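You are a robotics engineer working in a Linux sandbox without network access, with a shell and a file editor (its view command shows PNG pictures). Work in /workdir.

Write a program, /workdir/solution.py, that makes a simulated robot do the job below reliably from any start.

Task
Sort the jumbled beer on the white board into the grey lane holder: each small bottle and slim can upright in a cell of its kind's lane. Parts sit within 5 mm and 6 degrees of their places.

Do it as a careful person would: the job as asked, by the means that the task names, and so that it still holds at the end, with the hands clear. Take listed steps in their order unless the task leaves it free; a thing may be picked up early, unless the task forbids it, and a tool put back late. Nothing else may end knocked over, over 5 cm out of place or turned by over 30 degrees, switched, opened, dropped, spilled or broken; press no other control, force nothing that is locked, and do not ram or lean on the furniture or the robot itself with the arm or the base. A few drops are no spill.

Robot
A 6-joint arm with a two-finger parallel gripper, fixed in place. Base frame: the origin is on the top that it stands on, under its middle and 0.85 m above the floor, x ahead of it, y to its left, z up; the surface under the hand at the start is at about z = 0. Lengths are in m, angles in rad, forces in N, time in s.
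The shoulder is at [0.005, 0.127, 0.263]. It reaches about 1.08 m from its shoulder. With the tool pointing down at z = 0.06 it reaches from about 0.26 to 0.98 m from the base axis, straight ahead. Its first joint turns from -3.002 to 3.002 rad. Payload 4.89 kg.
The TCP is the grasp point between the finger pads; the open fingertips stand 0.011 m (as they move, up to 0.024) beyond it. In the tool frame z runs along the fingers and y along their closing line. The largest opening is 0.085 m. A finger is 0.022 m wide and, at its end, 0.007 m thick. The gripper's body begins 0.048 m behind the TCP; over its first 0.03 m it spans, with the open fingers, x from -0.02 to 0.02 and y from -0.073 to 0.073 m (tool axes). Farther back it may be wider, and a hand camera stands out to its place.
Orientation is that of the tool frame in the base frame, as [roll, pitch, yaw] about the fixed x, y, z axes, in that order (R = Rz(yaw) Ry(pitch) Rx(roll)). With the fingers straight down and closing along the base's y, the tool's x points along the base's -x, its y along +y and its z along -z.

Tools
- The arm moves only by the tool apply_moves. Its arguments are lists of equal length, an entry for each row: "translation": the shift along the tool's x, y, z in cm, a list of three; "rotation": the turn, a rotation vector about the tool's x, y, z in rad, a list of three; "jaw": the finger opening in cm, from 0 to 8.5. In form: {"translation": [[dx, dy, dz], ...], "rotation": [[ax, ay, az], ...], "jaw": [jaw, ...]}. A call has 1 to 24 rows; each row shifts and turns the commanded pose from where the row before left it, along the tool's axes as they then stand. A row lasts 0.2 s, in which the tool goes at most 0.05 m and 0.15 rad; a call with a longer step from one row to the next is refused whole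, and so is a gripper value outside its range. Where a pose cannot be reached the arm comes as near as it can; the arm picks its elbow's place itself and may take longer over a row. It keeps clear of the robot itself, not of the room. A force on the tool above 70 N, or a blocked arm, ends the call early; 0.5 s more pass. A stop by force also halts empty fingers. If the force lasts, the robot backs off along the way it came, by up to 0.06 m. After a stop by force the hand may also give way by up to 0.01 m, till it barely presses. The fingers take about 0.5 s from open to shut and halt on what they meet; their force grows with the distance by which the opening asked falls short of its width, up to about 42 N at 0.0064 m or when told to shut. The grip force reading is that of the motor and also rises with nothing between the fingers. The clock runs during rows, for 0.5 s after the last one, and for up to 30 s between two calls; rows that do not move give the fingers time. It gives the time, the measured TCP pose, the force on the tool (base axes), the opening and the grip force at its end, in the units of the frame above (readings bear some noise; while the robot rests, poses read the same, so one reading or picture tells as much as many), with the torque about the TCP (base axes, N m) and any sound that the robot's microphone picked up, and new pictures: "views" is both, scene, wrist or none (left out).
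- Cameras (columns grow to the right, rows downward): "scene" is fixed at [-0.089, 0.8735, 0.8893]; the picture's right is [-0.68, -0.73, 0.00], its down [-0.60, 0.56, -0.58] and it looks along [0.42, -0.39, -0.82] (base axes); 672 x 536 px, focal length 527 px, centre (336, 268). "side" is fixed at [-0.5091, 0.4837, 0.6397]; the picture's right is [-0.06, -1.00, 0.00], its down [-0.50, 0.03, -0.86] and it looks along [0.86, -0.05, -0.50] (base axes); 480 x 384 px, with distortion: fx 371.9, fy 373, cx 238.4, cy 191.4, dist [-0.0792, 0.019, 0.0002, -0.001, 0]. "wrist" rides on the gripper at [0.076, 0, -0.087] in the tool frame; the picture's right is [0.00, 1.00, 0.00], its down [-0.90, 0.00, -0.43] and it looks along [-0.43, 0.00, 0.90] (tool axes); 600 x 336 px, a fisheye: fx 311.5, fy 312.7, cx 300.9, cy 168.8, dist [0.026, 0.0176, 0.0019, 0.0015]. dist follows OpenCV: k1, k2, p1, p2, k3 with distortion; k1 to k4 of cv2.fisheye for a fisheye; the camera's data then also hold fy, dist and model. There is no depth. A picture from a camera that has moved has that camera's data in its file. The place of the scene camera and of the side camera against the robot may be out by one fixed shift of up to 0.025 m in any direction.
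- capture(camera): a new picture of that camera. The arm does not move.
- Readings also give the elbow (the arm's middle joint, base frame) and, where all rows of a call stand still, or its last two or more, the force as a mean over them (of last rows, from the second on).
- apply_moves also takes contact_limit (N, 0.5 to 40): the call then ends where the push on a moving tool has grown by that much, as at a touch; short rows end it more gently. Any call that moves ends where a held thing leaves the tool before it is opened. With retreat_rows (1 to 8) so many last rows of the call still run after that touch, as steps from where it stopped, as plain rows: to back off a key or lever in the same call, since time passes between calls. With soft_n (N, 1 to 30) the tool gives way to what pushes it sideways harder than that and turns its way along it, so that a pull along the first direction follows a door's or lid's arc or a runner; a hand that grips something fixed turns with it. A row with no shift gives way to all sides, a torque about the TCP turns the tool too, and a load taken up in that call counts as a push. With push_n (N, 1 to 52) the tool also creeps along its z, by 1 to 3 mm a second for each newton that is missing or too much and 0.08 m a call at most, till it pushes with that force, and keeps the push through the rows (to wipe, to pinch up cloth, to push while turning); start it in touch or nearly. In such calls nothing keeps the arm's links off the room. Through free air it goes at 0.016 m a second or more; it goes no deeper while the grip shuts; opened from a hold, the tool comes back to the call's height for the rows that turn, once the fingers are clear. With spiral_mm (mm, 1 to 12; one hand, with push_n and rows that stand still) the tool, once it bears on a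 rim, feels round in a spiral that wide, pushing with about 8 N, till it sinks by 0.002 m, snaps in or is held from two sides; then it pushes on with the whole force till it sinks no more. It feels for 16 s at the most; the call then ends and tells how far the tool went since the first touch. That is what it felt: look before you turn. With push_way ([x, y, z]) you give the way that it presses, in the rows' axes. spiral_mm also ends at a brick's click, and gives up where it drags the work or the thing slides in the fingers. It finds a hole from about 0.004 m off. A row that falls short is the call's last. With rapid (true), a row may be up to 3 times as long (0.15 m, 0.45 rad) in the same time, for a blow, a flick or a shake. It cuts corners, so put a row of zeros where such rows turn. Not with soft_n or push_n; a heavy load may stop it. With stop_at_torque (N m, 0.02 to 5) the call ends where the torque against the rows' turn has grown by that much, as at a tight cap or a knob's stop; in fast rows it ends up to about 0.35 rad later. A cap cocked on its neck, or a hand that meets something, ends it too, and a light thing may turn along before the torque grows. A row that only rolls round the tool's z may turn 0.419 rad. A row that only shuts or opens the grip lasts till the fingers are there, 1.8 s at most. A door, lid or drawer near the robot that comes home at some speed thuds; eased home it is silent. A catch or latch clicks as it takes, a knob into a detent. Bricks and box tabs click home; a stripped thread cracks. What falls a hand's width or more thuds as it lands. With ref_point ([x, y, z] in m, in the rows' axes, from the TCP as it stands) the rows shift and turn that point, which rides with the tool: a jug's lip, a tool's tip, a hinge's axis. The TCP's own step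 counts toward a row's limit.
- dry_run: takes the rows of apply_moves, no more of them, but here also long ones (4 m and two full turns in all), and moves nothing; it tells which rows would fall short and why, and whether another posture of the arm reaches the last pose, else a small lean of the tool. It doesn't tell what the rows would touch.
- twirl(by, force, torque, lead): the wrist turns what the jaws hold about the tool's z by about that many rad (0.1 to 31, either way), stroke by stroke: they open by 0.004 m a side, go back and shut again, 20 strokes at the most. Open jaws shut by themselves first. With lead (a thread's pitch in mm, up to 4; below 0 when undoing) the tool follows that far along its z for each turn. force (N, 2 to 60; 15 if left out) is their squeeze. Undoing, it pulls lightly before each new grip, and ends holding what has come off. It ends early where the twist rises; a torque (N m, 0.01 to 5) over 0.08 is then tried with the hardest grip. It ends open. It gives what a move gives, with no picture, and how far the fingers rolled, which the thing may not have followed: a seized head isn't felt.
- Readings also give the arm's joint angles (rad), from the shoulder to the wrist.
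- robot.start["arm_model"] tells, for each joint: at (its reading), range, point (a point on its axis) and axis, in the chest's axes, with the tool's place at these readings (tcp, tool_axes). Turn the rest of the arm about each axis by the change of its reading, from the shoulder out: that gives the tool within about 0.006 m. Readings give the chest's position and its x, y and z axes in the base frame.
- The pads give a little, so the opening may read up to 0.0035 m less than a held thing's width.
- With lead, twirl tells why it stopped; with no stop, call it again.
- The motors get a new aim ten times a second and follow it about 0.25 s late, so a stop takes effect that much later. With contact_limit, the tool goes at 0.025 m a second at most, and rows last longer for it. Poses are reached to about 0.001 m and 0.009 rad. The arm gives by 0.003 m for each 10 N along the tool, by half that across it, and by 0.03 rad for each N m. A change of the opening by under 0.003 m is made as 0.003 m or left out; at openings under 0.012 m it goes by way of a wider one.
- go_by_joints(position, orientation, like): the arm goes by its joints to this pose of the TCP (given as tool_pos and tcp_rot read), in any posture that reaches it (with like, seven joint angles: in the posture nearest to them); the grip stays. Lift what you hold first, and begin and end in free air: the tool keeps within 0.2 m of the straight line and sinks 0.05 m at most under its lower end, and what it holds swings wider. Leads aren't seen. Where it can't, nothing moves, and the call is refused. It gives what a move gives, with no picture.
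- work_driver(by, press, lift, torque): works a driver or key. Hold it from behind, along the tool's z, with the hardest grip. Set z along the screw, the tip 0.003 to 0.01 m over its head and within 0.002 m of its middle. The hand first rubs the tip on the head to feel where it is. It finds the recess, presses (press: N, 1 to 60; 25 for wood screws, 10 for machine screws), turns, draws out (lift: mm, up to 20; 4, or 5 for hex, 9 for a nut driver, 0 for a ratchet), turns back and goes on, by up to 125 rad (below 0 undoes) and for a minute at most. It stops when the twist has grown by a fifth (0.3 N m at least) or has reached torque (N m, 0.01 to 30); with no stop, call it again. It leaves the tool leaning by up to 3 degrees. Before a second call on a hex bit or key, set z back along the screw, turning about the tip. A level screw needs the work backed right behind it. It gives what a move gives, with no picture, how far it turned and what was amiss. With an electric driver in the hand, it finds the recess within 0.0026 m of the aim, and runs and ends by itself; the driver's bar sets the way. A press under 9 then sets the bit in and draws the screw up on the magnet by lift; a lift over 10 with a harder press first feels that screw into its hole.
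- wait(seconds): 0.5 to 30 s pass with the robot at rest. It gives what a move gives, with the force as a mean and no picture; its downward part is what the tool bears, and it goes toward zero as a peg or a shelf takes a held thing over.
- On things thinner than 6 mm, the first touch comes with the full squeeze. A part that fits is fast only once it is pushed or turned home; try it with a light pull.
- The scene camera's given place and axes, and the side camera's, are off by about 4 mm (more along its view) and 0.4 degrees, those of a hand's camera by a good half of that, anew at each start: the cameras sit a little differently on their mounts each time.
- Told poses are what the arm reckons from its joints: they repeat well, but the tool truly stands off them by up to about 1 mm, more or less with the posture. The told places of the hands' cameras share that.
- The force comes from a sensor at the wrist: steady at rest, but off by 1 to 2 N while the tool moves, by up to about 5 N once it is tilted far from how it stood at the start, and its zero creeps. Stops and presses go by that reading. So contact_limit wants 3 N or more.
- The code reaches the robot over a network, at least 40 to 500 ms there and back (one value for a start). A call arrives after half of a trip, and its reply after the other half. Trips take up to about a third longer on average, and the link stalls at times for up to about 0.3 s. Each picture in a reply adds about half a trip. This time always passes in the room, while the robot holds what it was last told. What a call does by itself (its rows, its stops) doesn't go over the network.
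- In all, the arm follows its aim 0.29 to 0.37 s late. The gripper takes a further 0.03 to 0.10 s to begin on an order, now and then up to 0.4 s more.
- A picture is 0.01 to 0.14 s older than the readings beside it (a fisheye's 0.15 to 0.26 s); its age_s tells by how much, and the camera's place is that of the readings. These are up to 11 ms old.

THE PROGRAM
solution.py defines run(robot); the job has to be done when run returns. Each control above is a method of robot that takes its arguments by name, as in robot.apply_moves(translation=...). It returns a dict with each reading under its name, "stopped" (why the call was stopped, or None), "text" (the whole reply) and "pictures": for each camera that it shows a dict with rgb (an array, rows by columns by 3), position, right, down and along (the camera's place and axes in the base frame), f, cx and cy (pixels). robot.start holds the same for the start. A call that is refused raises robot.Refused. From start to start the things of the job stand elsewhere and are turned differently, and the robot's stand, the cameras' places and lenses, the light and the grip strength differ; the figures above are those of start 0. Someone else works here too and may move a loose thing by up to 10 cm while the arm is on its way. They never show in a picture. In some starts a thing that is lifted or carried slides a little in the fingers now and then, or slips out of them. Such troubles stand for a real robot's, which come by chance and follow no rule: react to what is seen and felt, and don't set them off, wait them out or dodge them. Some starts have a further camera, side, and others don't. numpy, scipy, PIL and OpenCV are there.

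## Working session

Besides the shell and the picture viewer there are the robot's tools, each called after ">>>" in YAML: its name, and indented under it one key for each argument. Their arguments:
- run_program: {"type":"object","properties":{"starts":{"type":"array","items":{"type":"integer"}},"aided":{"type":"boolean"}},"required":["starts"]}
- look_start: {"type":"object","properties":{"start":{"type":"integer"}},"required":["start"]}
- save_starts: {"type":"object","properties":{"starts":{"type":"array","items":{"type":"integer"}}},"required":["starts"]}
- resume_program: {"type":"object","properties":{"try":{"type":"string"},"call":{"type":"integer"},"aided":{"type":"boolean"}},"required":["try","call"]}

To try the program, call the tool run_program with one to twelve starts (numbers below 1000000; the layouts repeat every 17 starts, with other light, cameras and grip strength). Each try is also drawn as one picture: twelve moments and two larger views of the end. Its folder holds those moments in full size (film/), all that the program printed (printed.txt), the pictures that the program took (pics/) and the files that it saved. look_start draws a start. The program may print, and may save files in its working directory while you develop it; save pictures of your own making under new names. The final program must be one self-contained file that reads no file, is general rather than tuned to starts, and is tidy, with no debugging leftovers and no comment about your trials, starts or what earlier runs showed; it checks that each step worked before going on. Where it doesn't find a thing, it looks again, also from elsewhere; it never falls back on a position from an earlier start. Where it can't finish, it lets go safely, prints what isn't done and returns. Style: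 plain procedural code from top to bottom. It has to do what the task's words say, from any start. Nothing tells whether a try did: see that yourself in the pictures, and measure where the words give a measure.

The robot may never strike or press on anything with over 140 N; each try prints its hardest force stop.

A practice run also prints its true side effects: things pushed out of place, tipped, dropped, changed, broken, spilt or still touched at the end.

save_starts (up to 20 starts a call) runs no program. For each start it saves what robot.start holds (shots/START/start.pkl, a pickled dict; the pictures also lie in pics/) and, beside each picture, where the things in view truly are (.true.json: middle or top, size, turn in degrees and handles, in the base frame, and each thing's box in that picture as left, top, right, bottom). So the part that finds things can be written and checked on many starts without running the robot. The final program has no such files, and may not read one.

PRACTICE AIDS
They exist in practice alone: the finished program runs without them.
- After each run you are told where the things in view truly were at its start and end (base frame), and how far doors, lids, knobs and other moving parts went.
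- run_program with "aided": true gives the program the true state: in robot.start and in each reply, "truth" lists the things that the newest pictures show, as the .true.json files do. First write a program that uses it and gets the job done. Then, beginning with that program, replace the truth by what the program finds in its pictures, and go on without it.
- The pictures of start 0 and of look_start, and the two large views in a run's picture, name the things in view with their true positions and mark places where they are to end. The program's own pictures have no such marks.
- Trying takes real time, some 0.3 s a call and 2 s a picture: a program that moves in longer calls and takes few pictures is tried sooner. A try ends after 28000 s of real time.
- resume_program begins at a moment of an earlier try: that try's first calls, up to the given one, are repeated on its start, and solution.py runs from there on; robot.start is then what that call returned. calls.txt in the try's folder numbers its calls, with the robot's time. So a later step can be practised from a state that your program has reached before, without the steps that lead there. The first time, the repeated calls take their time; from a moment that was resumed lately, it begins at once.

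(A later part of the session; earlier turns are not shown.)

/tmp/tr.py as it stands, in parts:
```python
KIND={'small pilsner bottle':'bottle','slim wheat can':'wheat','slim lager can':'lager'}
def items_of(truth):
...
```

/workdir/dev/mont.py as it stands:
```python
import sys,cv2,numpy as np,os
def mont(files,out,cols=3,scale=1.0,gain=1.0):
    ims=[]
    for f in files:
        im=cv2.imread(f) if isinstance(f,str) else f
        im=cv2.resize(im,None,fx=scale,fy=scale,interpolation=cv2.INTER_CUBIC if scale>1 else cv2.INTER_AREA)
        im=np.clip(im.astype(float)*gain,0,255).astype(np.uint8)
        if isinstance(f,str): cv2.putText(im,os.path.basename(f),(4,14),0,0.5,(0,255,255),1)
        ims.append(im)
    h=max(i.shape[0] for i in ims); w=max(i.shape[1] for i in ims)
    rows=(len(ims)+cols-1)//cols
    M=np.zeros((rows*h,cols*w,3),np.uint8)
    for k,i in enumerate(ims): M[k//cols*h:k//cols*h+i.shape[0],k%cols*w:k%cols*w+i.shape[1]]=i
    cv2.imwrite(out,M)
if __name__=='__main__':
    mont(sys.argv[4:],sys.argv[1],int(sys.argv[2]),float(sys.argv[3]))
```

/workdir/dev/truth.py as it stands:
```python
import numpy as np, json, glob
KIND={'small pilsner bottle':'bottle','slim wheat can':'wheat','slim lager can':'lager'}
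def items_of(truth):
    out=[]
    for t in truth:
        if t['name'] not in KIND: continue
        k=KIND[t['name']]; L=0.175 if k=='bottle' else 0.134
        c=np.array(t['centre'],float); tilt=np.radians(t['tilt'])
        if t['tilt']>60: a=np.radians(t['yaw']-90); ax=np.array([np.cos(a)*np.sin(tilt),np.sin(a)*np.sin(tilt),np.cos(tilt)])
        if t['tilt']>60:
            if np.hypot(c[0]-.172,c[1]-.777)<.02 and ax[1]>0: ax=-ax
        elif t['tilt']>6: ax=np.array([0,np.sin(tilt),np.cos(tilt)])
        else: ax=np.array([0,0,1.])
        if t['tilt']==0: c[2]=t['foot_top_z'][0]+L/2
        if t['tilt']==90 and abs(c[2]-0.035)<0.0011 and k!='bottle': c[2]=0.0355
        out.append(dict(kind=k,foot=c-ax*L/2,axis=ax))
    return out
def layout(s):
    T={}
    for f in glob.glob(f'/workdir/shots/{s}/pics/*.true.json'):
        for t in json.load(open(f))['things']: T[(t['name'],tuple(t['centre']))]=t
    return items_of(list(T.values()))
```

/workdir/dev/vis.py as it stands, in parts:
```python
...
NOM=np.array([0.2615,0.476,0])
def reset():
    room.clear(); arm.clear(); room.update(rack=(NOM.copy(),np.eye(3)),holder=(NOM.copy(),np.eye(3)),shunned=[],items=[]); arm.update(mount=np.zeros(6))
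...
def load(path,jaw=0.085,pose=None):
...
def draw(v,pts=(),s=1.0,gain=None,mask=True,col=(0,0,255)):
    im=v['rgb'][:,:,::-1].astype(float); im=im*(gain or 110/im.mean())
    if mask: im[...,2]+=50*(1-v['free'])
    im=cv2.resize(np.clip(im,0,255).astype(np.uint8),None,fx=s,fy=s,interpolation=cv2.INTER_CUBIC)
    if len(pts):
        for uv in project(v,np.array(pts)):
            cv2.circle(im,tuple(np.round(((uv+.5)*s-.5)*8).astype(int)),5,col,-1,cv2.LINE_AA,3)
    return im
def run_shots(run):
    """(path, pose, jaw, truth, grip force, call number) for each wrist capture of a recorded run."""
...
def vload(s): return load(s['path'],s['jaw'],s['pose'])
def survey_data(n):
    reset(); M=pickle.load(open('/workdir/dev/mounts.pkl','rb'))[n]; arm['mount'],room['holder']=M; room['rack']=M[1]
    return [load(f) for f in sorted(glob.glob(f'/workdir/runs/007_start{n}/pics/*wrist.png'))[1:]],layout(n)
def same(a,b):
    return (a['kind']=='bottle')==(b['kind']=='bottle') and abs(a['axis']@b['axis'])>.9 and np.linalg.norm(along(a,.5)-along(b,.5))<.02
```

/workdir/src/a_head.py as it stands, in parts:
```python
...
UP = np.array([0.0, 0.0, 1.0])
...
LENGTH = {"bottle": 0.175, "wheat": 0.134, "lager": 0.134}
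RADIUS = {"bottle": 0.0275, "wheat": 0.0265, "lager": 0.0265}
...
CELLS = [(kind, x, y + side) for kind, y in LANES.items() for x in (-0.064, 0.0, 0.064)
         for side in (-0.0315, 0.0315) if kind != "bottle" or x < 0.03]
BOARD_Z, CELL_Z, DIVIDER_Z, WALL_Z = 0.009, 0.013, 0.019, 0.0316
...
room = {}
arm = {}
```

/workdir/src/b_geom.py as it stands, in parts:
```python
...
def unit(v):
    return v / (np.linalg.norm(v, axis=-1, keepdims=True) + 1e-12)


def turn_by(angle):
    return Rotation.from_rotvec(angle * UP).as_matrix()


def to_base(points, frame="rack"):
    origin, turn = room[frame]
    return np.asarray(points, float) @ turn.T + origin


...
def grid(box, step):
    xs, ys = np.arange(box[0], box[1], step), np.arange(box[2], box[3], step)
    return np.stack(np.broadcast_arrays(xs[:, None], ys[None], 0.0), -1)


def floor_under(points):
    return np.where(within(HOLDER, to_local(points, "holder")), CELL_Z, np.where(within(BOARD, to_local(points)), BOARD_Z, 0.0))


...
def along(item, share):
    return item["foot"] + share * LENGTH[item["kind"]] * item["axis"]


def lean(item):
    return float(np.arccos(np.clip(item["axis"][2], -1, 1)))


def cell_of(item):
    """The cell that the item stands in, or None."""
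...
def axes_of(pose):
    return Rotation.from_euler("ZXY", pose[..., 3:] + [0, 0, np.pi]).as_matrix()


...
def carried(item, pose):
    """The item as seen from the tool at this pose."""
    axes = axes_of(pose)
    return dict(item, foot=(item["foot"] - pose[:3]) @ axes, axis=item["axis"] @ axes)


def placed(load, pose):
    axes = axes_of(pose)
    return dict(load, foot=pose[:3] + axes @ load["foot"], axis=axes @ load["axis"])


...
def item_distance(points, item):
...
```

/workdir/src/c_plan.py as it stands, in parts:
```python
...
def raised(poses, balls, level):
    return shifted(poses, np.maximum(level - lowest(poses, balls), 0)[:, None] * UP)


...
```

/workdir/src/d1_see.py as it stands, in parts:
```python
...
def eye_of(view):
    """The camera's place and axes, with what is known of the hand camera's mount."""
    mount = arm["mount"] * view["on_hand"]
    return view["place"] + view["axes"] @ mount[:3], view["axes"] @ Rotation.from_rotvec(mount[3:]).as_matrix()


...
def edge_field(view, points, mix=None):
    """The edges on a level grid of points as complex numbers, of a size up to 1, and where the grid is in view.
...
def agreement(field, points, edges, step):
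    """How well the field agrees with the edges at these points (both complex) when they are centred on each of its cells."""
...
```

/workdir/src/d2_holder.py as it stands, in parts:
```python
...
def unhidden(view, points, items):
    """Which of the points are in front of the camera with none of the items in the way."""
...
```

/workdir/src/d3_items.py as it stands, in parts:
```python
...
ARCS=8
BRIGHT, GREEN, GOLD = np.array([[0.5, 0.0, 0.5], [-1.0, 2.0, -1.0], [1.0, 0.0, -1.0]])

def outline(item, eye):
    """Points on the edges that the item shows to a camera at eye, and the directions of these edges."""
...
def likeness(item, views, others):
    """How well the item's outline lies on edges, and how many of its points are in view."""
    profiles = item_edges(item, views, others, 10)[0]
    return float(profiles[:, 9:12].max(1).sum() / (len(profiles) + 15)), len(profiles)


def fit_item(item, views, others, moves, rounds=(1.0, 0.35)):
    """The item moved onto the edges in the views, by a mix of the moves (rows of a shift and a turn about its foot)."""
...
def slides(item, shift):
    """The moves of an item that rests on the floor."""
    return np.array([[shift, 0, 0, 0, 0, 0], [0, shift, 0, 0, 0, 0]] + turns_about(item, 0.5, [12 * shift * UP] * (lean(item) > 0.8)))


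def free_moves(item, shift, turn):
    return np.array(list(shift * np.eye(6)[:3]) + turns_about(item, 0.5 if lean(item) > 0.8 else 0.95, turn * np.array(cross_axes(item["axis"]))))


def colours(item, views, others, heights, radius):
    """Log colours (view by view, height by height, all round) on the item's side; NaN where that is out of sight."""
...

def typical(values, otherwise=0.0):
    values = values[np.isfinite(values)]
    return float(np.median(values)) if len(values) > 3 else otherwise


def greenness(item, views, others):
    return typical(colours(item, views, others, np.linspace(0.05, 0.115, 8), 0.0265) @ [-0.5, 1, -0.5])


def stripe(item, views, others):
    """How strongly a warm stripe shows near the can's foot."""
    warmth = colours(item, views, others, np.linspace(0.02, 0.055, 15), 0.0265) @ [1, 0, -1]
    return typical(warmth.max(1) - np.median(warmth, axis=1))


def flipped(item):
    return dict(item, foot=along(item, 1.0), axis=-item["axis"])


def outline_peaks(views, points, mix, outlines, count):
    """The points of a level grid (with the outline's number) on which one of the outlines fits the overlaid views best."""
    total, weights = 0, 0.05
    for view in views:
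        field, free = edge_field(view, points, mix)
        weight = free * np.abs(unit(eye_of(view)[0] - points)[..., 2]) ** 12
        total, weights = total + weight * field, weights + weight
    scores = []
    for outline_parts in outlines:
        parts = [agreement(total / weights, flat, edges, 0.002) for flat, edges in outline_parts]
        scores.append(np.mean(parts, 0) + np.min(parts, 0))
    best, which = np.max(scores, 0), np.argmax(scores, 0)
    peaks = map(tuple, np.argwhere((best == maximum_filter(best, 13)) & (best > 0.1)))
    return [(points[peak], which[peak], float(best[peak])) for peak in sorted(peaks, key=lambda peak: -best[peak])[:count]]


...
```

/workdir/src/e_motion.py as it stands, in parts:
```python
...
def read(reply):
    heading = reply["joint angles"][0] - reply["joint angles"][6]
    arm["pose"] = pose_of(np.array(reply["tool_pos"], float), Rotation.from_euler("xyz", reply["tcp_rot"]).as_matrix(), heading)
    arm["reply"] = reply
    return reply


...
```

View /tmp/m.png

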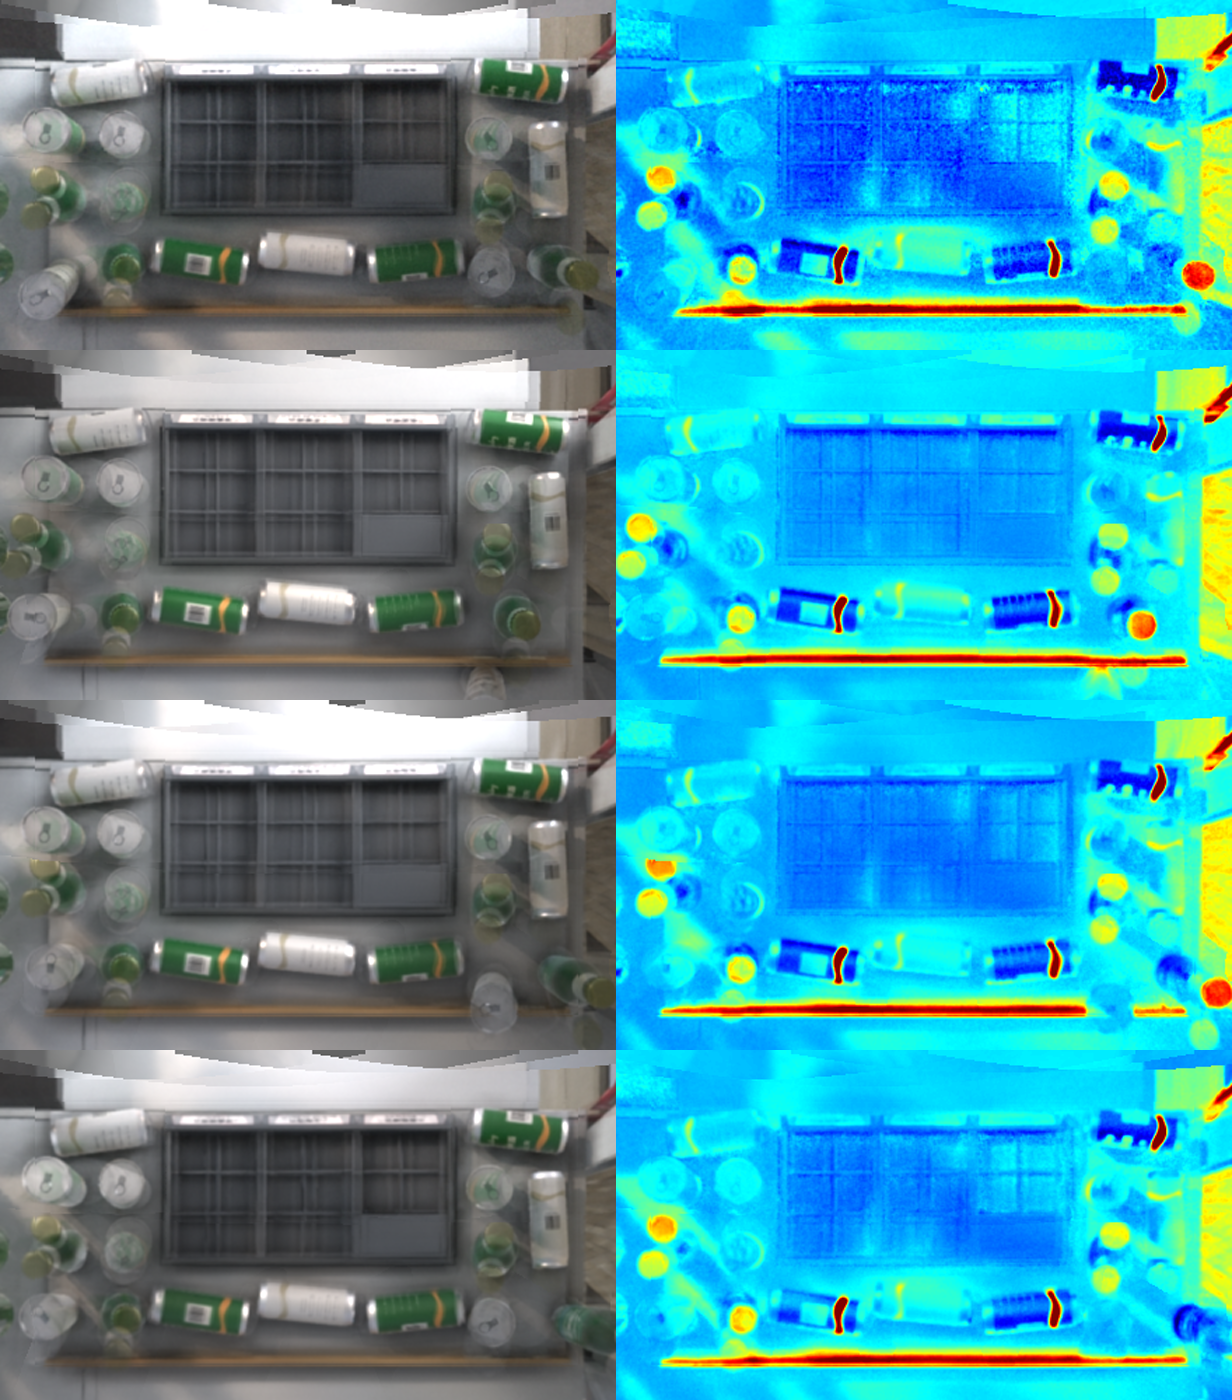

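```bash
cd /workdir && python3 - <<'EOF'
s=open('/workdir/src/d3_items.py').read()
a=s.index('def outline_peaks')
s=s[:a]+'''def outline_peaks(views, points, others, mix, outlines, count):
    """The points of a level grid (with the outline's number) on which one of the outlines fits the overlaid views best."""
    total, weights = 0, 0.05
    for view in views:
        field, free = edge_field(view, points, mix)
        weight = free * np.abs(unit(eye_of(view)[0] - points)[..., 2]) ** 12
        coarse = points[::2, ::2]
        seen = unhidden(view, coarse.reshape(-1, 3), others).reshape(coarse.shape[:2])
        weight *= seen.repeat(2, 0).repeat(2, 1)[:len(points), :points.shape[1]]
        total, weights = total + weight * field, weights + weight
    scores = [agreement(total / weights, flat, edges, 0.002) for flat, edges in outlines]
    best, which = np.max(scores, 0), np.argmax(scores, 0)
    peaks = map(tuple, np.argwhere((best == maximum_filter(best, 13)) & (best > 0.15)))
    return [(points[peak], which[peak], float(best[peak])) for peak in sorted(peaks, key=lambda peak: -best[peak])[:count]]


def standing_guesses(views, box, others):
    """Rough upright items wherever the views, laid over each other at the height of their tops, show a rim or a cap."""
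    cells, spokes, guesses = to_base(grid(box, 0.002)), np.exp(2j * np.pi * np.arange(72) / 72), []
    for kind, mix, ring, count in (("bottle", GOLD, (0.0145 * spokes, -spokes), 7), ("wheat", None, (0.0247 * spokes, spokes ** 2), 24)):
        height = (LENGTH[kind] - 0.001) * UP
        for top, _, rough in outline_peaks(views, cells + floor_under(cells)[..., None] * UP + height, others, mix, [ring], count):
            guesses.append(dict(kind=kind, foot=top - height, axis=UP, rough=rough))
    return guesses


def lying_guesses(views, box, others):
    """Rough lying items wherever the overlaid views show a bright or a green oblong."""
    cells, turns, guesses = to_base(grid(box, 0.002)), np.exp(1j * np.pi * np.arange(24) / 24), []
    floor = floor_under(cells)
    cells = cells + (np.where(floor == CELL_Z, WALL_Z, floor) + 0.027)[..., None] * UP
    side, end = np.linspace(-0.052, 0.052, 27) + 0.0265j, np.linspace(-0.02j, 0.02j, 15) + 0.062
    border, inward = np.concatenate([side, end, -side, -end]), np.repeat([-1j, -1, 1j, 1], [27, 15, 27, 15])
    for kind, mix, count in (("lager", GREEN, 8), ("wheat", BRIGHT + GOLD, 20)):
        for middle, turn, rough in outline_peaks(views, cells, others, mix, [(turn * border, turn * inward) for turn in turns], count):
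            axis = np.array([turns[turn].real, turns[turn].imag, 0.0])
            guesses.append(dict(kind=kind, foot=middle - 0.066 * axis, axis=axis, rough=rough))
    return guesses
'''
s=s.replace("ARCS=8\n","")
open('/workdir/src/d3_items.py','w').write(s)
EOF
cat > /tmp/t.py <<'EOF'
exec(open('/workdir/dev/vis.py').read())
B=(-0.2,0.38,-0.44,0.44); R=[]
for n in map(int,sys.argv[1:]):
    vs,T=survey_data(n); vs=vs[:8]; t=time.time(); st=[i for i in T if lean(i)<.5]
    for p in standing_guesses(vs,B,[])+lying_guesses(vs,B,st):
        up=lean(p)<.5
        oth=[i for i in st if np.linalg.norm(along(i,.5)-along(p,.5))>.03] if not up else []
        f=fit_item(p,vs,oth,slides(p,.003 if up else .005)); l,c=likeness(f,vs,oth)
        tr=[i for i in T if same(f,i) and np.linalg.norm(along(i,.5)-along(f,.5))<(.008 if lean(i)>.5 or lean(i)<.05 else .02)]
        clash=any(np.linalg.norm(along(i,.5)-along(f,.5))<.045 for i in T)
        R.append((n,p['kind'],up,bool(tr),clash,p['rough'],l,c,greenness(f,vs,oth),max(stripe(f,vs,oth),stripe(flipped(f),vs,oth)),min(stripe(f,vs,oth),stripe(flipped(f),vs,oth)),(along(f,.5)-along(tr[0],.5)-(room['holder'][0]-NOM))*1e3 if tr else along(f,.5),tr[0]['kind'] if tr else ''))
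    print(n,round(time.time()-t,1),end='; ')
pickle.dump(R,open(f'/tmp/R{sys.argv[1]}.pkl','wb'))
EOF
cat > /tmp/s.py <<'EOF'
import pickle,numpy as np
np.set_printoptions(precision=3,suppress=True,linewidth=200)
R=pickle.load(open('/tmp/R0.pkl','rb'))+pickle.load(open('/tmp/R6.pkl','rb'))
print()
for k,up in (('wheat',1),('bottle',1),('wheat',0),('lager',0)):
    T=[r for r in R if r[1]==k and r[2]==up and r[3]]; F=[r for r in R if r[1]==k and r[2]==up and not r[4]]; C=[r for r in R if r[1]==k and r[2]==up and r[4] and not r[3]]
    print(k,up,len(T),'true low',np.sort([r[6] for r in T])[:8],'med',round(np.median([r[6] for r in T]),3),'false high',np.sort([r[6] for r in F])[::-1][:6],'clash',np.sort([r[6] for r in C])[::-1][:3])
    print('   rough true',np.sort([r[5] for r in T])[:5],'false',np.sort([r[5] for r in F])[::-1][:5],'err',np.std([r[11] for r in T],0),np.abs([r[11] for r in T]).max(0))
    for kk in ('wheat','lager'):
        g=[r for r in T if r[12]==kk]
        if g: print('   ',kk,'green',np.percentile([r[8] for r in g],[0,50,100]),'stripe',np.percentile([r[9] for r in g],[0,50,100]),'other end',np.percentile([r[10] for r in g],[0,50,100]))
    if F: print('    top false',[(r[0],np.round(r[11],2).tolist(),round(r[9],2)) for r in sorted(F,key=lambda r:-r[6])[:4]])
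EOF
export OMP_NUM_THREADS=1; python3 /tmp/t.py 0 1 2 3 4 5 & python3 /tmp/t.py 6 7 8 9 10 11; wait; python3 /tmp/s.py
```

```text
6 6.6; 7 5.9; 8 5.8; 9 5.8; 10 6.3; 11 6.4; 0 6.7; 1 5.9; 2 6.0; 3 5.9; 4 6.2; 5 6.3; 
wheat 1 72 true low [0.101 0.116 0.118 0.12  0.121 0.124 0.128 0.129] med 0.163 false high [0.081 0.079 0.077 0.077 0.076 0.074] clash [0.136 0.127 0.123]
   rough true [0.391 0.393 0.396 0.398 0.4  ] false [0.409 0.401 0.4   0.389 0.386] err [0.926 1.131 0.   ] [2.907 3.182 0.   ]
    wheat green [-0.011 -0.001  0.024] stripe [0.035 0.055 0.115] other end [0.005 0.014 0.038]
    lager green [0.053 0.417 0.599] stripe [0.029 0.397 0.526] other end [0.008 0.091 0.17 ]
    top false [(1, [0.27, 0.57, 0.08], 0.01), (4, [0.27, 0.43, 0.08], 0.02), (5, [0.27, 0.57, 0.08], 0.01), (4, [0.27, 0.57, 0.08], 0.02)]
bottle 1 48 true low [0.094 0.1   0.117 0.133 0.133 0.134 0.135 0.141] med 0.16 false high [0.025 0.023 0.023 0.023 0.02  0.02 ] clash [0.021 0.016 0.008]
   rough true [0.6   0.627 0.636 0.654 0.657] false [0.342 0.324 0.317 0.315 0.314] err [0.763 3.495 1.499] [ 2.614 18.887  7.5  ]
    top false [(3, [0.25, 0.86, 0.09], 0.03), (1, [0.25, 0.86, 0.09], 0.05), (2, [0.26, 0.79, 0.1], 0.06), (9, [0.25, 0.86, 0.09], 0.03)]
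wheat 0 49 true low [0.111 0.125 0.129 0.132 0.132 0.132 0.135 0.135] med 0.178 false high [0.102 0.097 0.096 0.09  0.086 0.085] clash [0.133 0.127 0.125]
   rough true [0.387 0.39  0.418 0.421 0.43 ] false [0.53  0.513 0.513 0.51  0.505] err [1.1  1.12 0.  ] [3.169 2.838 0.5  ]
    wheat green [-0.013  0.     0.03 ] stripe [0.088 0.127 0.15 ] other end [0.005 0.012 0.053]
    top false [(0, [0.2, 0.47, 0.06], 0.05), (7, [0.2, 0.47, 0.06], 0.04), (10, [0.2, 0.47, 0.06], 0.04), (5, [0.2, 0.47, 0.06], 0.02)]
lager 0 36 true low [0.133 0.141 0.143 0.144 0.147 0.148 0.149 0.151] med 0.159 false high [0.064 0.056 0.055 0.054 0.052 0.051] clash [0.108 0.105 0.101]
   rough true [0.499 0.499 0.506 0.508 0.512] false [0.262 0.262 0.261 0.26  0.258] err [1.323 0.745 0.   ] [3.456 5.169 0.5  ]
    lager green [0.2   0.272 0.453] stripe [0.539 0.707 0.804] other end [0.024 0.062 0.119]
    top false [(7, [0.17, 0.83, 0.04], 0.66), (3, [0.18, 0.83, 0.04], 0.76), (0, [0.18, 0.83, 0.04], 0.76), (1, [0.18, 0.83, 0.04], 0.62)]
```

```bash
cd /workdir && cat >> src/d3_items.py <<'EOF'


def overlaps(item, other):
    spine = item["foot"] + np.outer(np.linspace(0.02, 0.115, 6), item["axis"])
    return item_distance(spine, other).min() < RADIUS[item["kind"]] - 0.007


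def apart_from(item, items):
    return [other for other in items if not overlaps(item, other)]


def rested(item):
    """The item moved up or down so that its lowest point is on the floor."""
    sag = RADIUS[item["kind"]] * np.sin(lean(item))
    return dict(item, foot=np.append(item["foot"][:2], floor_under(item["foot"]) + sag))


def tipped(item, direction, angle):
    """The standing item leant by this angle, with its top over the same spot."""
    axis = turn_by(direction) @ [np.sin(angle), 0.0, np.cos(angle)]
    return rested(dict(item, axis=axis, foot=along(item, 1.0) - LENGTH[item["kind"]] * axis))


def refined(guess, views, others, thorough):
    """The guess fitted to the views, flat on the floor or, if thorough and that fits clearly better, leaning or raised."""
    item = fit_item(guess, views, others, slides(guess, 0.003 if lean(guess) < 0.8 else 0.005))
    item = dict(item, score=likeness(item, views, others)[0])
    if thorough:
        starts = [item]
        if lean(item) < 0.8 and item["score"] < SURE:
            starts += [tipped(item, (step + 0.5 * (angle > 0.3)) * np.pi / 3, angle) for angle in (0.2, 0.45) for step in range(6)]
        fits = [fit_item(start, views, others, free_moves(start, 0.005, 0.1), (1.0, 0.5, 0.2)) for start in starts]
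        scores = [likeness(fit, views, others)[0] for fit in fits]
        best = fits[np.argmax(scores)]
        change = max(np.linalg.norm(along(best, end) - along(item, end)) for end in (0.0, 1.0))
        if max(scores) > 1.15 * item["score"] + 0.005 and change > 0.004 and best["foot"][2] > rested(best)["foot"][2] - 0.012:
            item = dict(best, score=max(scores))
    return item


def named(item, views, others):
    """The item with the kind and the way round that its colours tell; None if they are no item's."""
    green = greenness(item, views, others)
    if item["kind"] == "bottle":
        return item if green > 0.04 or np.isnan(green) else None
    if not np.isnan(green):
        item = dict(item, kind="lager" if green > 0.07 else "wheat")
    if item["kind"] == "wheat" and typical(colours(item, views, others, np.linspace(0.05, 0.12, 8), 0.0265)[..., 1]) < -0.3:
        return None
    if lean(item) > 0.8:
        marks = [stripe(end, views, others) for end in (item, flipped(item))]
        return None if max(marks) < 0.05 else item if marks[0] > marks[1] else flipped(item)
    return item


def best_of(candidates):
    """The candidates that fit best and leave each other room; a doubtful one only where its lane has a cell to spare."""
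    items = []
    for item in sorted(filter(None, candidates), key=lambda item: -item["score"]):
        spare = sum(kind == item["kind"] for kind, _, _ in CELLS) > sum(other["kind"] == item["kind"] for other in items)
        if item["score"] > (DOUBTFUL if spare else SURE) and len(apart_from(item, items)) == len(items):
            items.append(item)
    return items


def find_items(views, known):
    """All items that the views show; the known ones serve as further guesses."""
    candidates, items = [], []
    for guess_at in (standing_guesses, lying_guesses):
        for guess in guess_at(views, SEARCHED, items) + [item for item in known if (lean(item) > 0.8) == (guess_at is lying_guesses)]:
            others = apart_from(guess, items)
            item = refined(guess, views, others, False)
            if item["score"] > 0.6 * DOUBTFUL or guess.get("rough", 1) > 0.55:
                candidates.append(item)
        items = best_of([named(item, views, apart_from(item, items)) for item in candidates])
    finals = []
    for item in sorted(candidates, key=lambda item: -item["score"]):
        others = apart_from(item, items)
        if not any(item["kind"] == other["kind"] and overlaps(item, other) and other["score"] > SURE for other in filter(None, finals)):
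            finals.append(named(refined(item, views, others, item["score"] > 0.8 * DOUBTFUL or item.get("rough", 1) > 0.45), views, others))
    return best_of(finals)
EOF
python3 - <<'EOF'
s=open('/workdir/src/d3_items.py').read()
s=s.replace("BRIGHT, GREEN, GOLD =","SURE, DOUBTFUL = 0.12, 0.085\nSEARCHED = (-0.2, 0.38, -0.44, 0.44)\nBRIGHT, GREEN, GOLD =")
s=s.replace('''def typical(values, otherwise=0.0):
    values = values[np.isfinite(values)]
    return float(np.median(values)) if len(values) > 3 else otherwise
''','''def typical(values, share=0.5):
    values = values[np.isfinite(values)]
    return float(np.quantile(values, share)) if len(values) > 3 else np.nan
''')
s=s.replace("np.linspace(0.05, 0.115, 8), 0.0265) @ [-0.5, 1, -0.5])","np.linspace(0.05, 0.12 if item[\"kind\"] != \"bottle\" else 0.1, 8), 0.0265) @ GREEN / 2, 0.7)")
s=s.replace("    return typical(warmth.max(1) - np.median(warmth, axis=1))","    return np.nan_to_num(typical(warmth.max(1) - np.median(warmth, axis=1)))")
s=s.replace('''            guesses.append(dict(kind=kind, foot=middle - 0.066 * axis, axis=axis, rough=rough))
''','''            for name, way in [(kind, axis)] + [("bottle", axis), ("bottle", -axis)] * (kind == "lager"):
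                guesses.append(dict(kind=name, foot=middle - 0.066 * way, axis=way, rough=rough))
''')
open('/workdir/src/d3_items.py','w').write(s)
EOF
cat >> dev/vis.py <<'EOF'
def compare(F,T,off=0):
    out=[]; used=set(); E=[]
    for t in T:
        d=[np.linalg.norm(along(f,.5)-off-along(t,.5)) for f in F]; i=int(np.argmin(d)) if F else 0
        if not F or d[i]>.025: out.append(f"MISSED {t['kind']} {along(t,.5)} lean {lean(t):.2f}"); continue
        f=F[i]; used.add(i); a=np.degrees(np.arccos(np.clip(f['axis']@t['axis'],-1,1))); E.append((d[i]*1e3,f.get('score',0)))
        if f['kind']!=t['kind'] or a>3 or d[i]>.0035: out.append(f"OFF {t['kind']}->{f['kind']} {along(t,.5)} lean {lean(t):.2f}->{lean(f):.2f} d {d[i]*1e3:.1f} ang {a:.0f} sc {f.get('score',0):.3f}")
    out+=[f"PHANTOM {f['kind']} {along(f,.5)} lean {lean(f):.2f} sc {f.get('score',0):.3f}" for i,f in enumerate(F) if i not in used]
    E=np.array(E or [[0,0]])
    return f"n {len(F)} err med {np.median(E[:,0]):.1f} max {E[:,0].max():.1f} minscore {E[:,1].min():.3f}"+''.join('\n    '+o for o in out)
EOF
cat > /tmp/t.py <<'EOF'
exec(open('/workdir/dev/vis.py').read())
for n in map(int,sys.argv[1:]):
    vs,T=survey_data(n); t=time.time(); F=find_items(vs,[])
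    print(n,round(time.time()-t),'s',compare(F,T,room['holder'][0]-NOM),flush=True)
EOF
export OMP_NUM_THREADS=1; python3 /tmp/t.py 0 1 2 3 4 5 >/tmp/a.txt & python3 /tmp/t.py 6 7 8 9 10 11 > /tmp/b.txt; wait; cat /tmp/a.txt /tmp/b.txt
```

```text
0 18 s n 16 err med 1.1 max 3.9 minscore 0.146
    OFF lager->lager [0.436  0.627  0.0355] lean 1.57->1.57 d 3.9 ang 1 sc 0.151
1 18 s n 16 err med 1.0 max 3.7 minscore 0.164
    OFF lager->lager [0.436  0.627  0.0355] lean 1.57->1.57 d 3.7 ang 0 sc 0.164
2 19 s n 16 err med 1.1 max 4.0 minscore 0.138
    OFF lager->lager [0.436  0.627  0.0355] lean 1.57->1.57 d 4.0 ang 1 sc 0.153
3 17 s n 16 err med 1.4 max 3.9 minscore 0.145
    OFF lager->lager [0.436  0.627  0.0355] lean 1.57->1.57 d 3.9 ang 0 sc 0.170
4 18 s n 16 err med 1.3 max 4.0 minscore 0.154
    OFF lager->lager [0.436  0.627  0.0355] lean 1.57->1.57 d 4.0 ang 0 sc 0.158
5 19 s n 16 err med 2.2 max 4.8 minscore 0.137
    OFF lager->lager [0.436  0.627  0.0355] lean 1.57->1.57 d 4.8 ang 0 sc 0.161
    OFF lager->lager [0.436  0.32   0.0355] lean 1.57->1.57 d 3.8 ang 0 sc 0.188
6 17 s n 16 err med 1.3 max 3.6 minscore 0.143
    OFF lager->lager [0.436  0.627  0.0355] lean 1.57->1.57 d 3.6 ang 1 sc 0.143
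7 18 s n 16 err med 3.5 max 5.3 minscore 0.139
    OFF bottle->bottle [0.548  0.696  0.0875] lean 0.00->0.00 d 5.3 ang 0 sc 0.164
    OFF wheat->wheat [0.442 0.735 0.076] lean 0.00->0.00 d 4.2 ang 0 sc 0.207
    OFF wheat->wheat [0.302  0.82   0.0355] lean 1.57->1.57 d 3.7 ang 0 sc 0.182
    OFF wheat->wheat [0.567 0.123 0.067] lean 0.00->0.00 d 3.5 ang 0 sc 0.159
    OFF lager->lager [0.262 0.738 0.076] lean 0.00->0.00 d 3.6 ang 0 sc 0.177
    OFF lager->lager [0.436  0.627  0.0355] lean 1.57->1.57 d 5.1 ang 1 sc 0.168
    OFF lager->lager [0.436  0.32   0.0355] lean 1.57->1.57 d 5.3 ang 1 sc 0.168
8 19 s n 16 err med 1.1 max 4.0 minscore 0.144
    OFF lager->lager [0.436  0.627  0.0355] lean 1.57->1.57 d 4.0 ang 0 sc 0.150
9 17 s n 16 err med 1.4 max 4.2 minscore 0.152
    OFF lager->lager [0.436  0.627  0.0355] lean 1.57->1.57 d 4.2 ang 0 sc 0.159
    OFF lager->lager [0.436  0.32   0.0355] lean 1.57->1.57 d 3.7 ang 0 sc 0.177
10 20 s n 16 err med 1.1 max 4.4 minscore 0.140
    OFF lager->lager [0.436  0.627  0.0355] lean 1.57->1.57 d 4.4 ang 1 sc 0.156
    OFF lager->lager [0.172  0.777  0.0355] lean 1.57->1.57 d 3.6 ang 0 sc 0.166
11 20 s n 16 err med 2.0 max 4.6 minscore 0.100
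    OFF lager->lager [0.436  0.627  0.0355] lean 1.57->1.57 d 4.6 ang 0 sc 0.136
    OFF lager->lager [0.436  0.32   0.0355] lean 1.57->1.57 d 4.1 ang 1 sc 0.154
```

```bash
cd /workdir && python3 - <<'EOF'
s=open('/workdir/src/d3_items.py').read()
a=s.index('def find_items')
s=s[:a]+'''def find_items(views, known):
    """All items that the views show; the known ones serve as further guesses."""
    candidates, items, finals = [], [], []
    for guess_at in (standing_guesses, lying_guesses):
        for guess in guess_at(views, SEARCHED, items) + [item for item in known if (lean(item) > 0.8) == (guess_at is lying_guesses)]:
            others = apart_from(guess, items)
            item = refined(guess, views, others, False)
            if item["score"] > 0.6 * DOUBTFUL or guess.get("rough", 1) > 0.55:
                candidates.append(item)
        items = best_of([named(item, views, apart_from(item, items)) for item in candidates])
    for item in sorted(candidates, key=lambda item: -item["score"]):
        others = apart_from(item, items)
        if not any(overlaps(item, other) and other["score"] > 1.2 * SURE for other in filter(None, finals)):
            item = named(item, views, others) or item
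            finals.append(named(refined(item, views, others, item["score"] > 0.8 * DOUBTFUL or item.get("rough", 1) > 0.45), views, others))
    return best_of(finals)
'''
open('/workdir/src/d3_items.py','w').write(s)
EOF
export OMP_NUM_THREADS=1; python3 /tmp/t.py 0 3 10 11 >/tmp/a.txt &
cat > /tmp/t2.py <<'EOF'
exec(open('/workdir/dev/vis.py').read())
MT=pickle.load(open('dev/mt.pkl','rb')); R=[]; rng=np.random.default_rng(0)
for run in MT:
    reset(); arm['mount']=np.array(MT[run][0])/1e3; off=np.array([*MT[run][1],0])/1e3
    for s in run_shots(run)[::2]:
        v=vload(s); T=[dict(i,foot=i['foot']+off) for i in items_of(s['truth'])]; place=eye_of(v)[0]
        for it in T:
            if .01<it['axis'][2]<.999 or (s['force']>15 and np.linalg.norm(along(it,.7)-s['pose'][:3])<.06): continue
            oth=[o for o in T if o is not it]
            l0,c=likeness(it,[v],oth)
            if c<20: continue
            f=fit_item(it,[v],oth,slides(it,.0015),(1.,)); l,c=likeness(f,[v],oth)
            a=rng.uniform(0,7); g=dict(it,foot=it['foot']+rng.uniform(.012,.1)*np.array([np.cos(a),np.sin(a),0])); lf=cf=0
            if not any(overlaps(g,o) for o in oth):
                g=fit_item(g,[v],oth,slides(g,.0015),(1.,)); lf,cf=likeness(g,[v],oth)
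            R.append((['bottle','wheat','lager'].index(it['kind']),lean(it)>.8,np.linalg.norm(along(it,.5)-place),c,l0,l,np.linalg.norm(along(f,.5)-along(it,.5)),cf,lf,cell_of(it) is not None))
np.save('/tmp/chk.npy',np.array(R,float))
EOF
python3 /tmp/t2.py; wait; cat /tmp/a.txt
cat > /tmp/s.py <<'EOF'
import numpy as np
np.set_printoptions(precision=3,suppress=True,linewidth=200)
R=np.load('/tmp/chk.npy')
for k in range(3):
  for ly in (0,1):
    for lo,hi in ((20,45),(45,80),(80,999)):
        r=R[(R[:,0]==k)&(R[:,1]==ly)&(R[:,3]>=lo)&(R[:,3]<hi)]; f=R[(R[:,0]==k)&(R[:,1]==ly)&(R[:,7]>=lo)&(R[:,7]<hi)]
        if len(r) and len(f): print(k,ly,lo,len(r),'true',np.percentile(r[:,5],[0,1,5,50]),'fake',len(f),np.percentile(f[:,8],[50,80,95,100]),'err',np.percentile(r[:,6]*1e3,[50,95,100]))
EOF
python3 /tmp/s.py
```

```text
0 14 s n 16 err med 1.1 max 2.3 minscore 0.146
3 15 s n 16 err med 1.4 max 2.8 minscore 0.145
10 15 s n 16 err med 1.1 max 3.3 minscore 0.140
11 19 s n 16 err med 2.0 max 3.5 minscore 0.100
0 0 20 87 true [-0.029 -0.015 -0.     0.123] fake 39 [0.    0.028 0.062 0.105] err [1.124 2.436 3.069]
0 0 45 64 true [0.066 0.069 0.092 0.143] fake 41 [-0.006  0.028  0.07   0.092] err [1.278 2.495 3.345]
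0 0 80 156 true [0.102 0.115 0.128 0.164] fake 107 [-0.014  0.01   0.046  0.063] err [1.163 2.096 2.823]
1 0 20 109 true [-0.018 -0.007  0.049  0.125] fake 41 [0.007 0.032 0.06  0.102] err [1.112 2.647 4.079]
1 0 45 129 true [0.058 0.071 0.104 0.169] fake 87 [-0.022  0.005  0.041  0.06 ] err [0.987 2.352 3.587]
1 0 80 168 true [0.109 0.116 0.132 0.197] fake 111 [-0.012  0.015  0.089  0.197] err [1.057 1.835 2.581]
1 1 20 42 true [0.008 0.021 0.043 0.111] fake 23 [-0.019  0.019  0.031  0.06 ] err [0.967 2.969 7.777]
1 1 45 37 true [0.056 0.06  0.074 0.144] fake 30 [-0.011  0.009  0.035  0.056] err [1.178 2.254 2.441]
1 1 80 54 true [0.108 0.109 0.111 0.173] fake 35 [0.009 0.041 0.099 0.159] err [1.165 2.088 2.529]
2 0 20 128 true [-0.024 -0.005  0.054  0.137] fake 83 [-0.008  0.031  0.062  0.109] err [1.159 2.967 4.166]
2 0 45 238 true [-0.037  0.025  0.115  0.175] fake 122 [-0.009  0.033  0.072  0.123] err [1.157 2.54  3.596]
2 0 80 253 true [0.11  0.117 0.131 0.185] fake 167 [-0.011  0.016  0.04   0.096] err [1.133 2.228 3.356]
2 1 20 11 true [0.062 0.063 0.069 0.138] fake 9 [0.001 0.048 0.088 0.101] err [1.965 2.528 2.754]
2 1 45 29 true [0.138 0.139 0.142 0.166] fake 27 [-0.011  0.025  0.066  0.121] err [1.992 3.861 4.023]
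2 1 80 42 true [0.126 0.126 0.131 0.169] fake 21 [0.002 0.027 0.077 0.094] err [1.551 2.577 2.849]
```

```bash
cd /workdir && cat > /tmp/t2.py <<'EOF'
exec(open('/workdir/dev/vis.py').read())
def hand_moves(item,pose,slide,turn):
    ax=axes_of(pose); across=np.cross(ax[:,1],item['axis']); w=turn*ax[:,1]
    return np.array([[*slide*item['axis'],0,0,0],[*slide*.6*across,0,0,0],[*.0007*ax[:,1],0,0,0],[*np.cross(w,item['foot']-pose[:3]),*w],[*np.cross(.006*across,item['foot']-pose[:3]),*.006*across]])
MT=pickle.load(open('dev/mt.pkl','rb')); R=[]; rng=np.random.default_rng(0)
for run in MT:
    reset(); arm['mount']=np.array(MT[run][0])/1e3; off=np.array([*MT[run][1],0])/1e3
    S=run_shots(run); ld=None
    for i,s in enumerate(S):
        T=[dict(t,foot=t['foot']+off) for t in items_of(s['truth'])]
        if not(s['force']>15 and .02<s['jaw']<.056): ld=None; continue
        if ld is None:
            p=S[i-1]; T0=[dict(t,foot=t['foot']+off) for t in items_of(p['truth'])]
            it=min(T0,key=lambda t:item_distance(p['pose'][None,:3],t)[0]); ly=lean(it)>.8
            vs=[vload(q) for q in S[i-3:i]]
            if ly and stripe(flipped(it),vs,[])>stripe(it,vs,[]): it=flipped(it)
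            it2=fit_item(it,vs,apart_from(it,T0),slides(it,.002)); e0=(along(it2,.5)-along(it,.5)); e0=np.array([e0@it['axis'],e0@np.cross(UP,it['axis'])]) if ly else e0[:2]
            ld=carried(it2,p['pose']); ld['foot'][1]-=(ld['foot']-(ld['foot']@ld['axis'])*ld['axis'])[1]
        v=vload(s); now=placed(ld,s['pose'])
        tt=min([t for t in s['truth'] if KIND.get(t['name'])==ld['kind']],key=lambda t:np.linalg.norm(t['centre']-along(now,.5)))
        tc=np.array(tt['centre'])+off
        f=fit_item(now,[v],[],hand_moves(now,s['pose'],.008,.05),(1,.3,.1)); l,c=likeness(f,[v],[]); l0,_=likeness(now,[v],[])
        B=np.array([now['axis'],np.cross(axes_of(s['pose'])[:,1],now['axis']),axes_of(s['pose'])[:,1]])
        R.append((ld['kind'],ly,np.sign(ld['axis'][0]) if ly else 0,B@(tc-along(now,.5))*1e3,B@(along(f,.5)-tc)*1e3,np.degrees(np.cross(now['axis'],f['axis'])@B[2]),l0,l,c,e0*1e3,run,s['path'][-13:-10],tt['tilt']-np.degrees(lean(now))))
pickle.dump(R,open('/tmp/H.pkl','wb'))
EOF
python3 /tmp/t2.py
cat > /tmp/s.py <<'EOF'
import numpy as np,pickle
np.set_printoptions(precision=2,suppress=True,linewidth=200)
R=pickle.load(open('/tmp/H.pkl','rb'))
for key in sorted(set(r[:3] for r in R)):
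    g=[r for r in R if r[:3]==key]; E=np.array([r[4] for r in g]); A=np.array([r[5] for r in g])
    print(key[0],int(key[1]),int(key[2]),len(g),'fit err mean',E.mean(0),'sd',E.std(0),'ang',round(A.mean(),2),round(A.std(),2),'like',np.percentile([r[7] for r in g],[0,50]),'n',int(np.median([r[8] for r in g])),'pre',np.mean([r[9] for r in g],0),np.std([r[9] for r in g],0))
for r in R:
    if np.abs(r[3]).max()>3.5 or np.abs(r[4]).max()>3.5: print(r[0],int(r[1]),int(r[2]),'slid',r[3].round(1),'err',r[4].round(1),'ang %.1f dt %.0f like %.2f->%.2f'%(r[5],r[12],r[6],r[7]),r[10][4:],r[11])
EOF
python3 /tmp/s.py
```

```text
bottle 0 0 35 fit err mean [ 2.4  -1.36  0.33] sd [2.54 0.85 0.5 ] ang -0.96 0.77 like [0.13 0.17] n 114 pre [-0.17  1.13] [0.28 0.3 ]
lager 0 0 48 fit err mean [ 1.69 -0.62  0.77] sd [0.98 1.11 0.58] ang 0.06 0.57 like [0.14 0.18] n 78 pre [-0.06  1.07] [0.36 0.28]
lager 1 -1 14 fit err mean [-1.17 -1.21  0.77] sd [1.58 1.12 0.67] ang -1.77 1.95 like [0.13 0.16] n 57 pre [-1.68  0.82] [0.17 0.31]
lager 1 1 11 fit err mean [0.47 2.48 0.44] sd [1.34 1.75 0.54] ang 0.27 1.41 like [0.11 0.16] n 55 pre [-1.59 -0.05] [0.47 0.65]
wheat 0 0 49 fit err mean [ 1.81 -0.87  0.76] sd [0.78 0.87 0.57] ang 0.4 0.26 like [0.13 0.21] n 78 pre [-0.26  0.99] [0.27 0.29]
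wheat 1 -1 16 fit err mean [ 1.18 -3.45  0.48] sd [1.01 1.72 0.67] ang -3.38 2.31 like [0.1  0.13] n 44 pre [0.42 0.47] [0.42 0.44]
wheat 1 1 8 fit err mean [ 2.04  4.13 -0.49] sd [4.75 7.54 0.47] ang -0.07 1.41 like [-0.04  0.17] n 44 pre [-0.12  0.3 ] [0.2  0.36]
lager 1 -1 slid [ 1.9  0.4 -0.3] err [-3.8 -1.3  0.1] ang -4.4 dt 0 like 0.15->0.16 start0 021
lager 0 0 slid [-0.  -1.  -0.3] err [-0.3  3.9  1.2] ang -2.6 dt -0 like 0.14->0.15 start0 051
lager 0 0 slid [-0.7 -0.7  0.5] err [ 4.2 -1.8  0.9] ang 0.2 dt -0 like 0.11->0.15 start0 110
bottle 0 0 slid [-0.1  0.9 -0.1] err [ 3.7 -1.7 -0.7] ang -1.0 dt -0 like 0.15->0.17 start0 176
bottle 0 0 slid [-0.8  0.6 -0.5] err [ 4.  -1.2  0.2] ang -1.2 dt 1 like 0.14->0.15 start0 180
lager 1 1 slid [ 1.6 -0.7 -0.2] err [0.4 4.9 0.5] ang -0.2 dt 0 like 0.09->0.13 start0 201
lager 1 1 slid [ 1.2 -0.5 -0.2] err [2.8 3.5 1.2] ang 0.1 dt -0 like 0.01->0.21 start0 205
bottle 0 0 slid [-0.2  0.4 -0.1] err [-5.  -0.6  0. ] ang 1.0 dt -0 like 0.15->0.15 start0 251
bottle 0 0 slid [-1.1  0.4  0.4] err [ 4.  -1.2  1. ] ang -0.9 dt -0 like 0.16->0.19 start0 270
wheat 1 -1 slid [ 0.   1.1 -0.6] err [ 0.3 -6.9  1.8] ang -6.6 dt -0 like 0.07->0.14 start0 290
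wheat 1 -1 slid [-0.8  0.5  0.3] err [ 3.8 -2.2  0.5] ang -1.7 dt -0 like 0.09->0.13 start0 295
wheat 1 -1 slid [-0.8  0.2 -0.2] err [ 1.  -4.7  0.8] ang -5.4 dt 0 like 0.09->0.12 start0 357
wheat 0 0 slid [-1.1 -0.1  0.6] err [ 3.8 -2.3 -0. ] ang 0.3 dt -0 like 0.20->0.23 start0 384
bottle 0 0 slid [ 0.1  1.  -0.1] err [ 4.8 -1.5  0.7] ang -1.8 dt 0 like 0.14->0.16 start0 402
bottle 0 0 slid [-0.3  1.  -0.2] err [ 3.7 -2.7  0.6] ang -0.4 dt -0 like 0.21->0.23 start0 408
bottle 0 0 slid [0.3 1.  1. ] err [ 3.7 -0.1 -0.8] ang -2.6 dt -0 like 0.14->0.16 start5 171
wheat 1 -1 slid [-1.7 -0.1  0.1] err [ 1.8 -3.9 -0. ] ang -4.6 dt 0 like 0.11->0.13 start5 282
bottle 0 0 slid [-0.4  0.3 -1.3] err [ 4.1 -0.1  1.2] ang -2.2 dt -0 like 0.18->0.18 start5 328
wheat 1 -1 slid [-0.2 -0.3 -2.2] err [ 0.7 -4.4  1.6] ang -4.8 dt 0 like 0.10->0.15 start5 348
bottle 0 0 slid [-0.4  0.9 -0.5] err [ 4.5 -1.4  0.1] ang -2.3 dt -0 like 0.16->0.17 start5 396
bottle 0 0 slid [-0.8  0.6 -0.5] err [ 3.8 -1.8  0.3] ang -0.7 dt -0 like 0.22->0.23 start5 401
lager 1 1 slid [ 1.7 -0.6  0. ] err [-0.2  4.8  0.3] ang -0.8 dt 0 like 0.09->0.12 start7 125
bottle 0 0 slid [-0.5  1.9 -0.6] err [ 4.1 -2.3  0.2] ang -0.9 dt -0 like 0.19->0.22 start7 309
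wheat 1 1 slid [ -2.3 -21.6   0.7] err [10.5 17.  -0.4] ang -0.7 dt 0 like -0.04->0.02 start10 155
wheat 1 1 slid [ -1.3 -20.3  -0. ] err [ 9.7 17.1  0.1] ang -0.9 dt -0 like -0.04->-0.04 start10 158
bottle 0 0 slid [-6.7  1.2  0.3] err [ 2.7 -1.8 -0.1] ang -0.5 dt -0 like 0.11->0.18 start10 208
bottle 0 0 slid [-0.8  1.1  0.6] err [ 3.7 -2.2  0.4] ang -0.7 dt 0 like 0.13->0.14 start10 297
wheat 1 -1 slid [ 0.1  0.9 -1.2] err [ 0.6 -4.7  1.5] ang -4.4 dt 0 like 0.12->0.15 start10 319
wheat 1 -1 slid [-1.2  0.6 -0.3] err [ 2.6 -4.5  0. ] ang -5.4 dt -0 like 0.12->0.14 start10 324
wheat 1 -1 slid [-0.4  0.6 -0.8] err [ 0.6 -5.3  0.3] ang -5.2 dt 0 like 0.10->0.14 start10 386
wheat 1 -1 slid [-7.2 14.   0.1] err [ 0.2 -4.8  0.1] ang -5.8 dt 0 like -0.03->0.15 start10 393
bottle 0 0 slid [0.2 4.  0.9] err [-6.1 -1.4 -0.1] ang -1.9 dt 2 like 0.11->0.14 start10 577
bottle 0 0 slid [ 0.1 -1.7  0.9] err [-5.3  0.4 -0.2] ang 0.7 dt 1 like 0.13->0.15 start10 579
```

```bash
cd /workdir && cat > /tmp/t3.py <<'EOF'
exec(open('/workdir/dev/vis.py').read())
MT=pickle.load(open('dev/mt.pkl','rb')); H=[]
for run in MT:
    reset(); arm['mount']=np.array(MT[run][0])/1e3; off=np.array([*MT[run][1],0])/1e3+[0,.001,0]
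    S=run_shots(run); ld=None
    for i,s in enumerate(S):
        if not(s['force']>15 and .02<s['jaw']<.056): ld=None; continue
        if ld is None:
            p=S[i-1]; T0=[dict(t,foot=t['foot']+off) for t in items_of(p['truth'])]
            it=min(T0,key=lambda t:item_distance(p['pose'][None,:3],t)[0]); ly=lean(it)>.8
            vs=[vload(q) for q in S[i-3:i]]
            if ly and stripe(flipped(it),vs,[])>stripe(it,vs,[]): it=flipped(it)
            if not ly: it=fit_item(it,vs,apart_from(it,T0),slides(it,.002))
            ld=carried(it,p['pose']); ld['foot'][1]-=(ld['foot']-(ld['foot']@ld['axis'])*ld['axis'])[1]
        now=placed(ld,s['pose'])
        tt=min([t for t in s['truth'] if KIND.get(t['name'])==ld['kind']],key=lambda t:np.linalg.norm(t['centre']-along(now,.5)))
        H.append(dict(s={k:v for k,v in s.items() if k!='truth'},mount=arm['mount'],now=now,ly=ly,side=np.sign(ld['axis'][0]) if ly else 0,slid=np.array(tt['centre'])+off-along(now,.5),tilt=tt['tilt']))
pickle.dump(H,open('dev/held.pkl','wb'))
ims=[]
for key,k in ((('bottle',0),10),(('bottle',0),25),(('lager',0),20),(('wheat',0),30),(('wheat',-1),5),(('lager',1),4)):
    h=[h for h in H if (h['now']['kind'],h['side'])==key][k]; arm['mount']=h['mount']; v=vload(h['s'])
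    ims.append(draw(v,outline(h['now'],eye_of(v)[0])[0],2.2,mask=False)[:,380:940])
mont(ims,'/tmp/m.png',3)
EOF
python3 /tmp/t3.py
```

```text
(no output)
```

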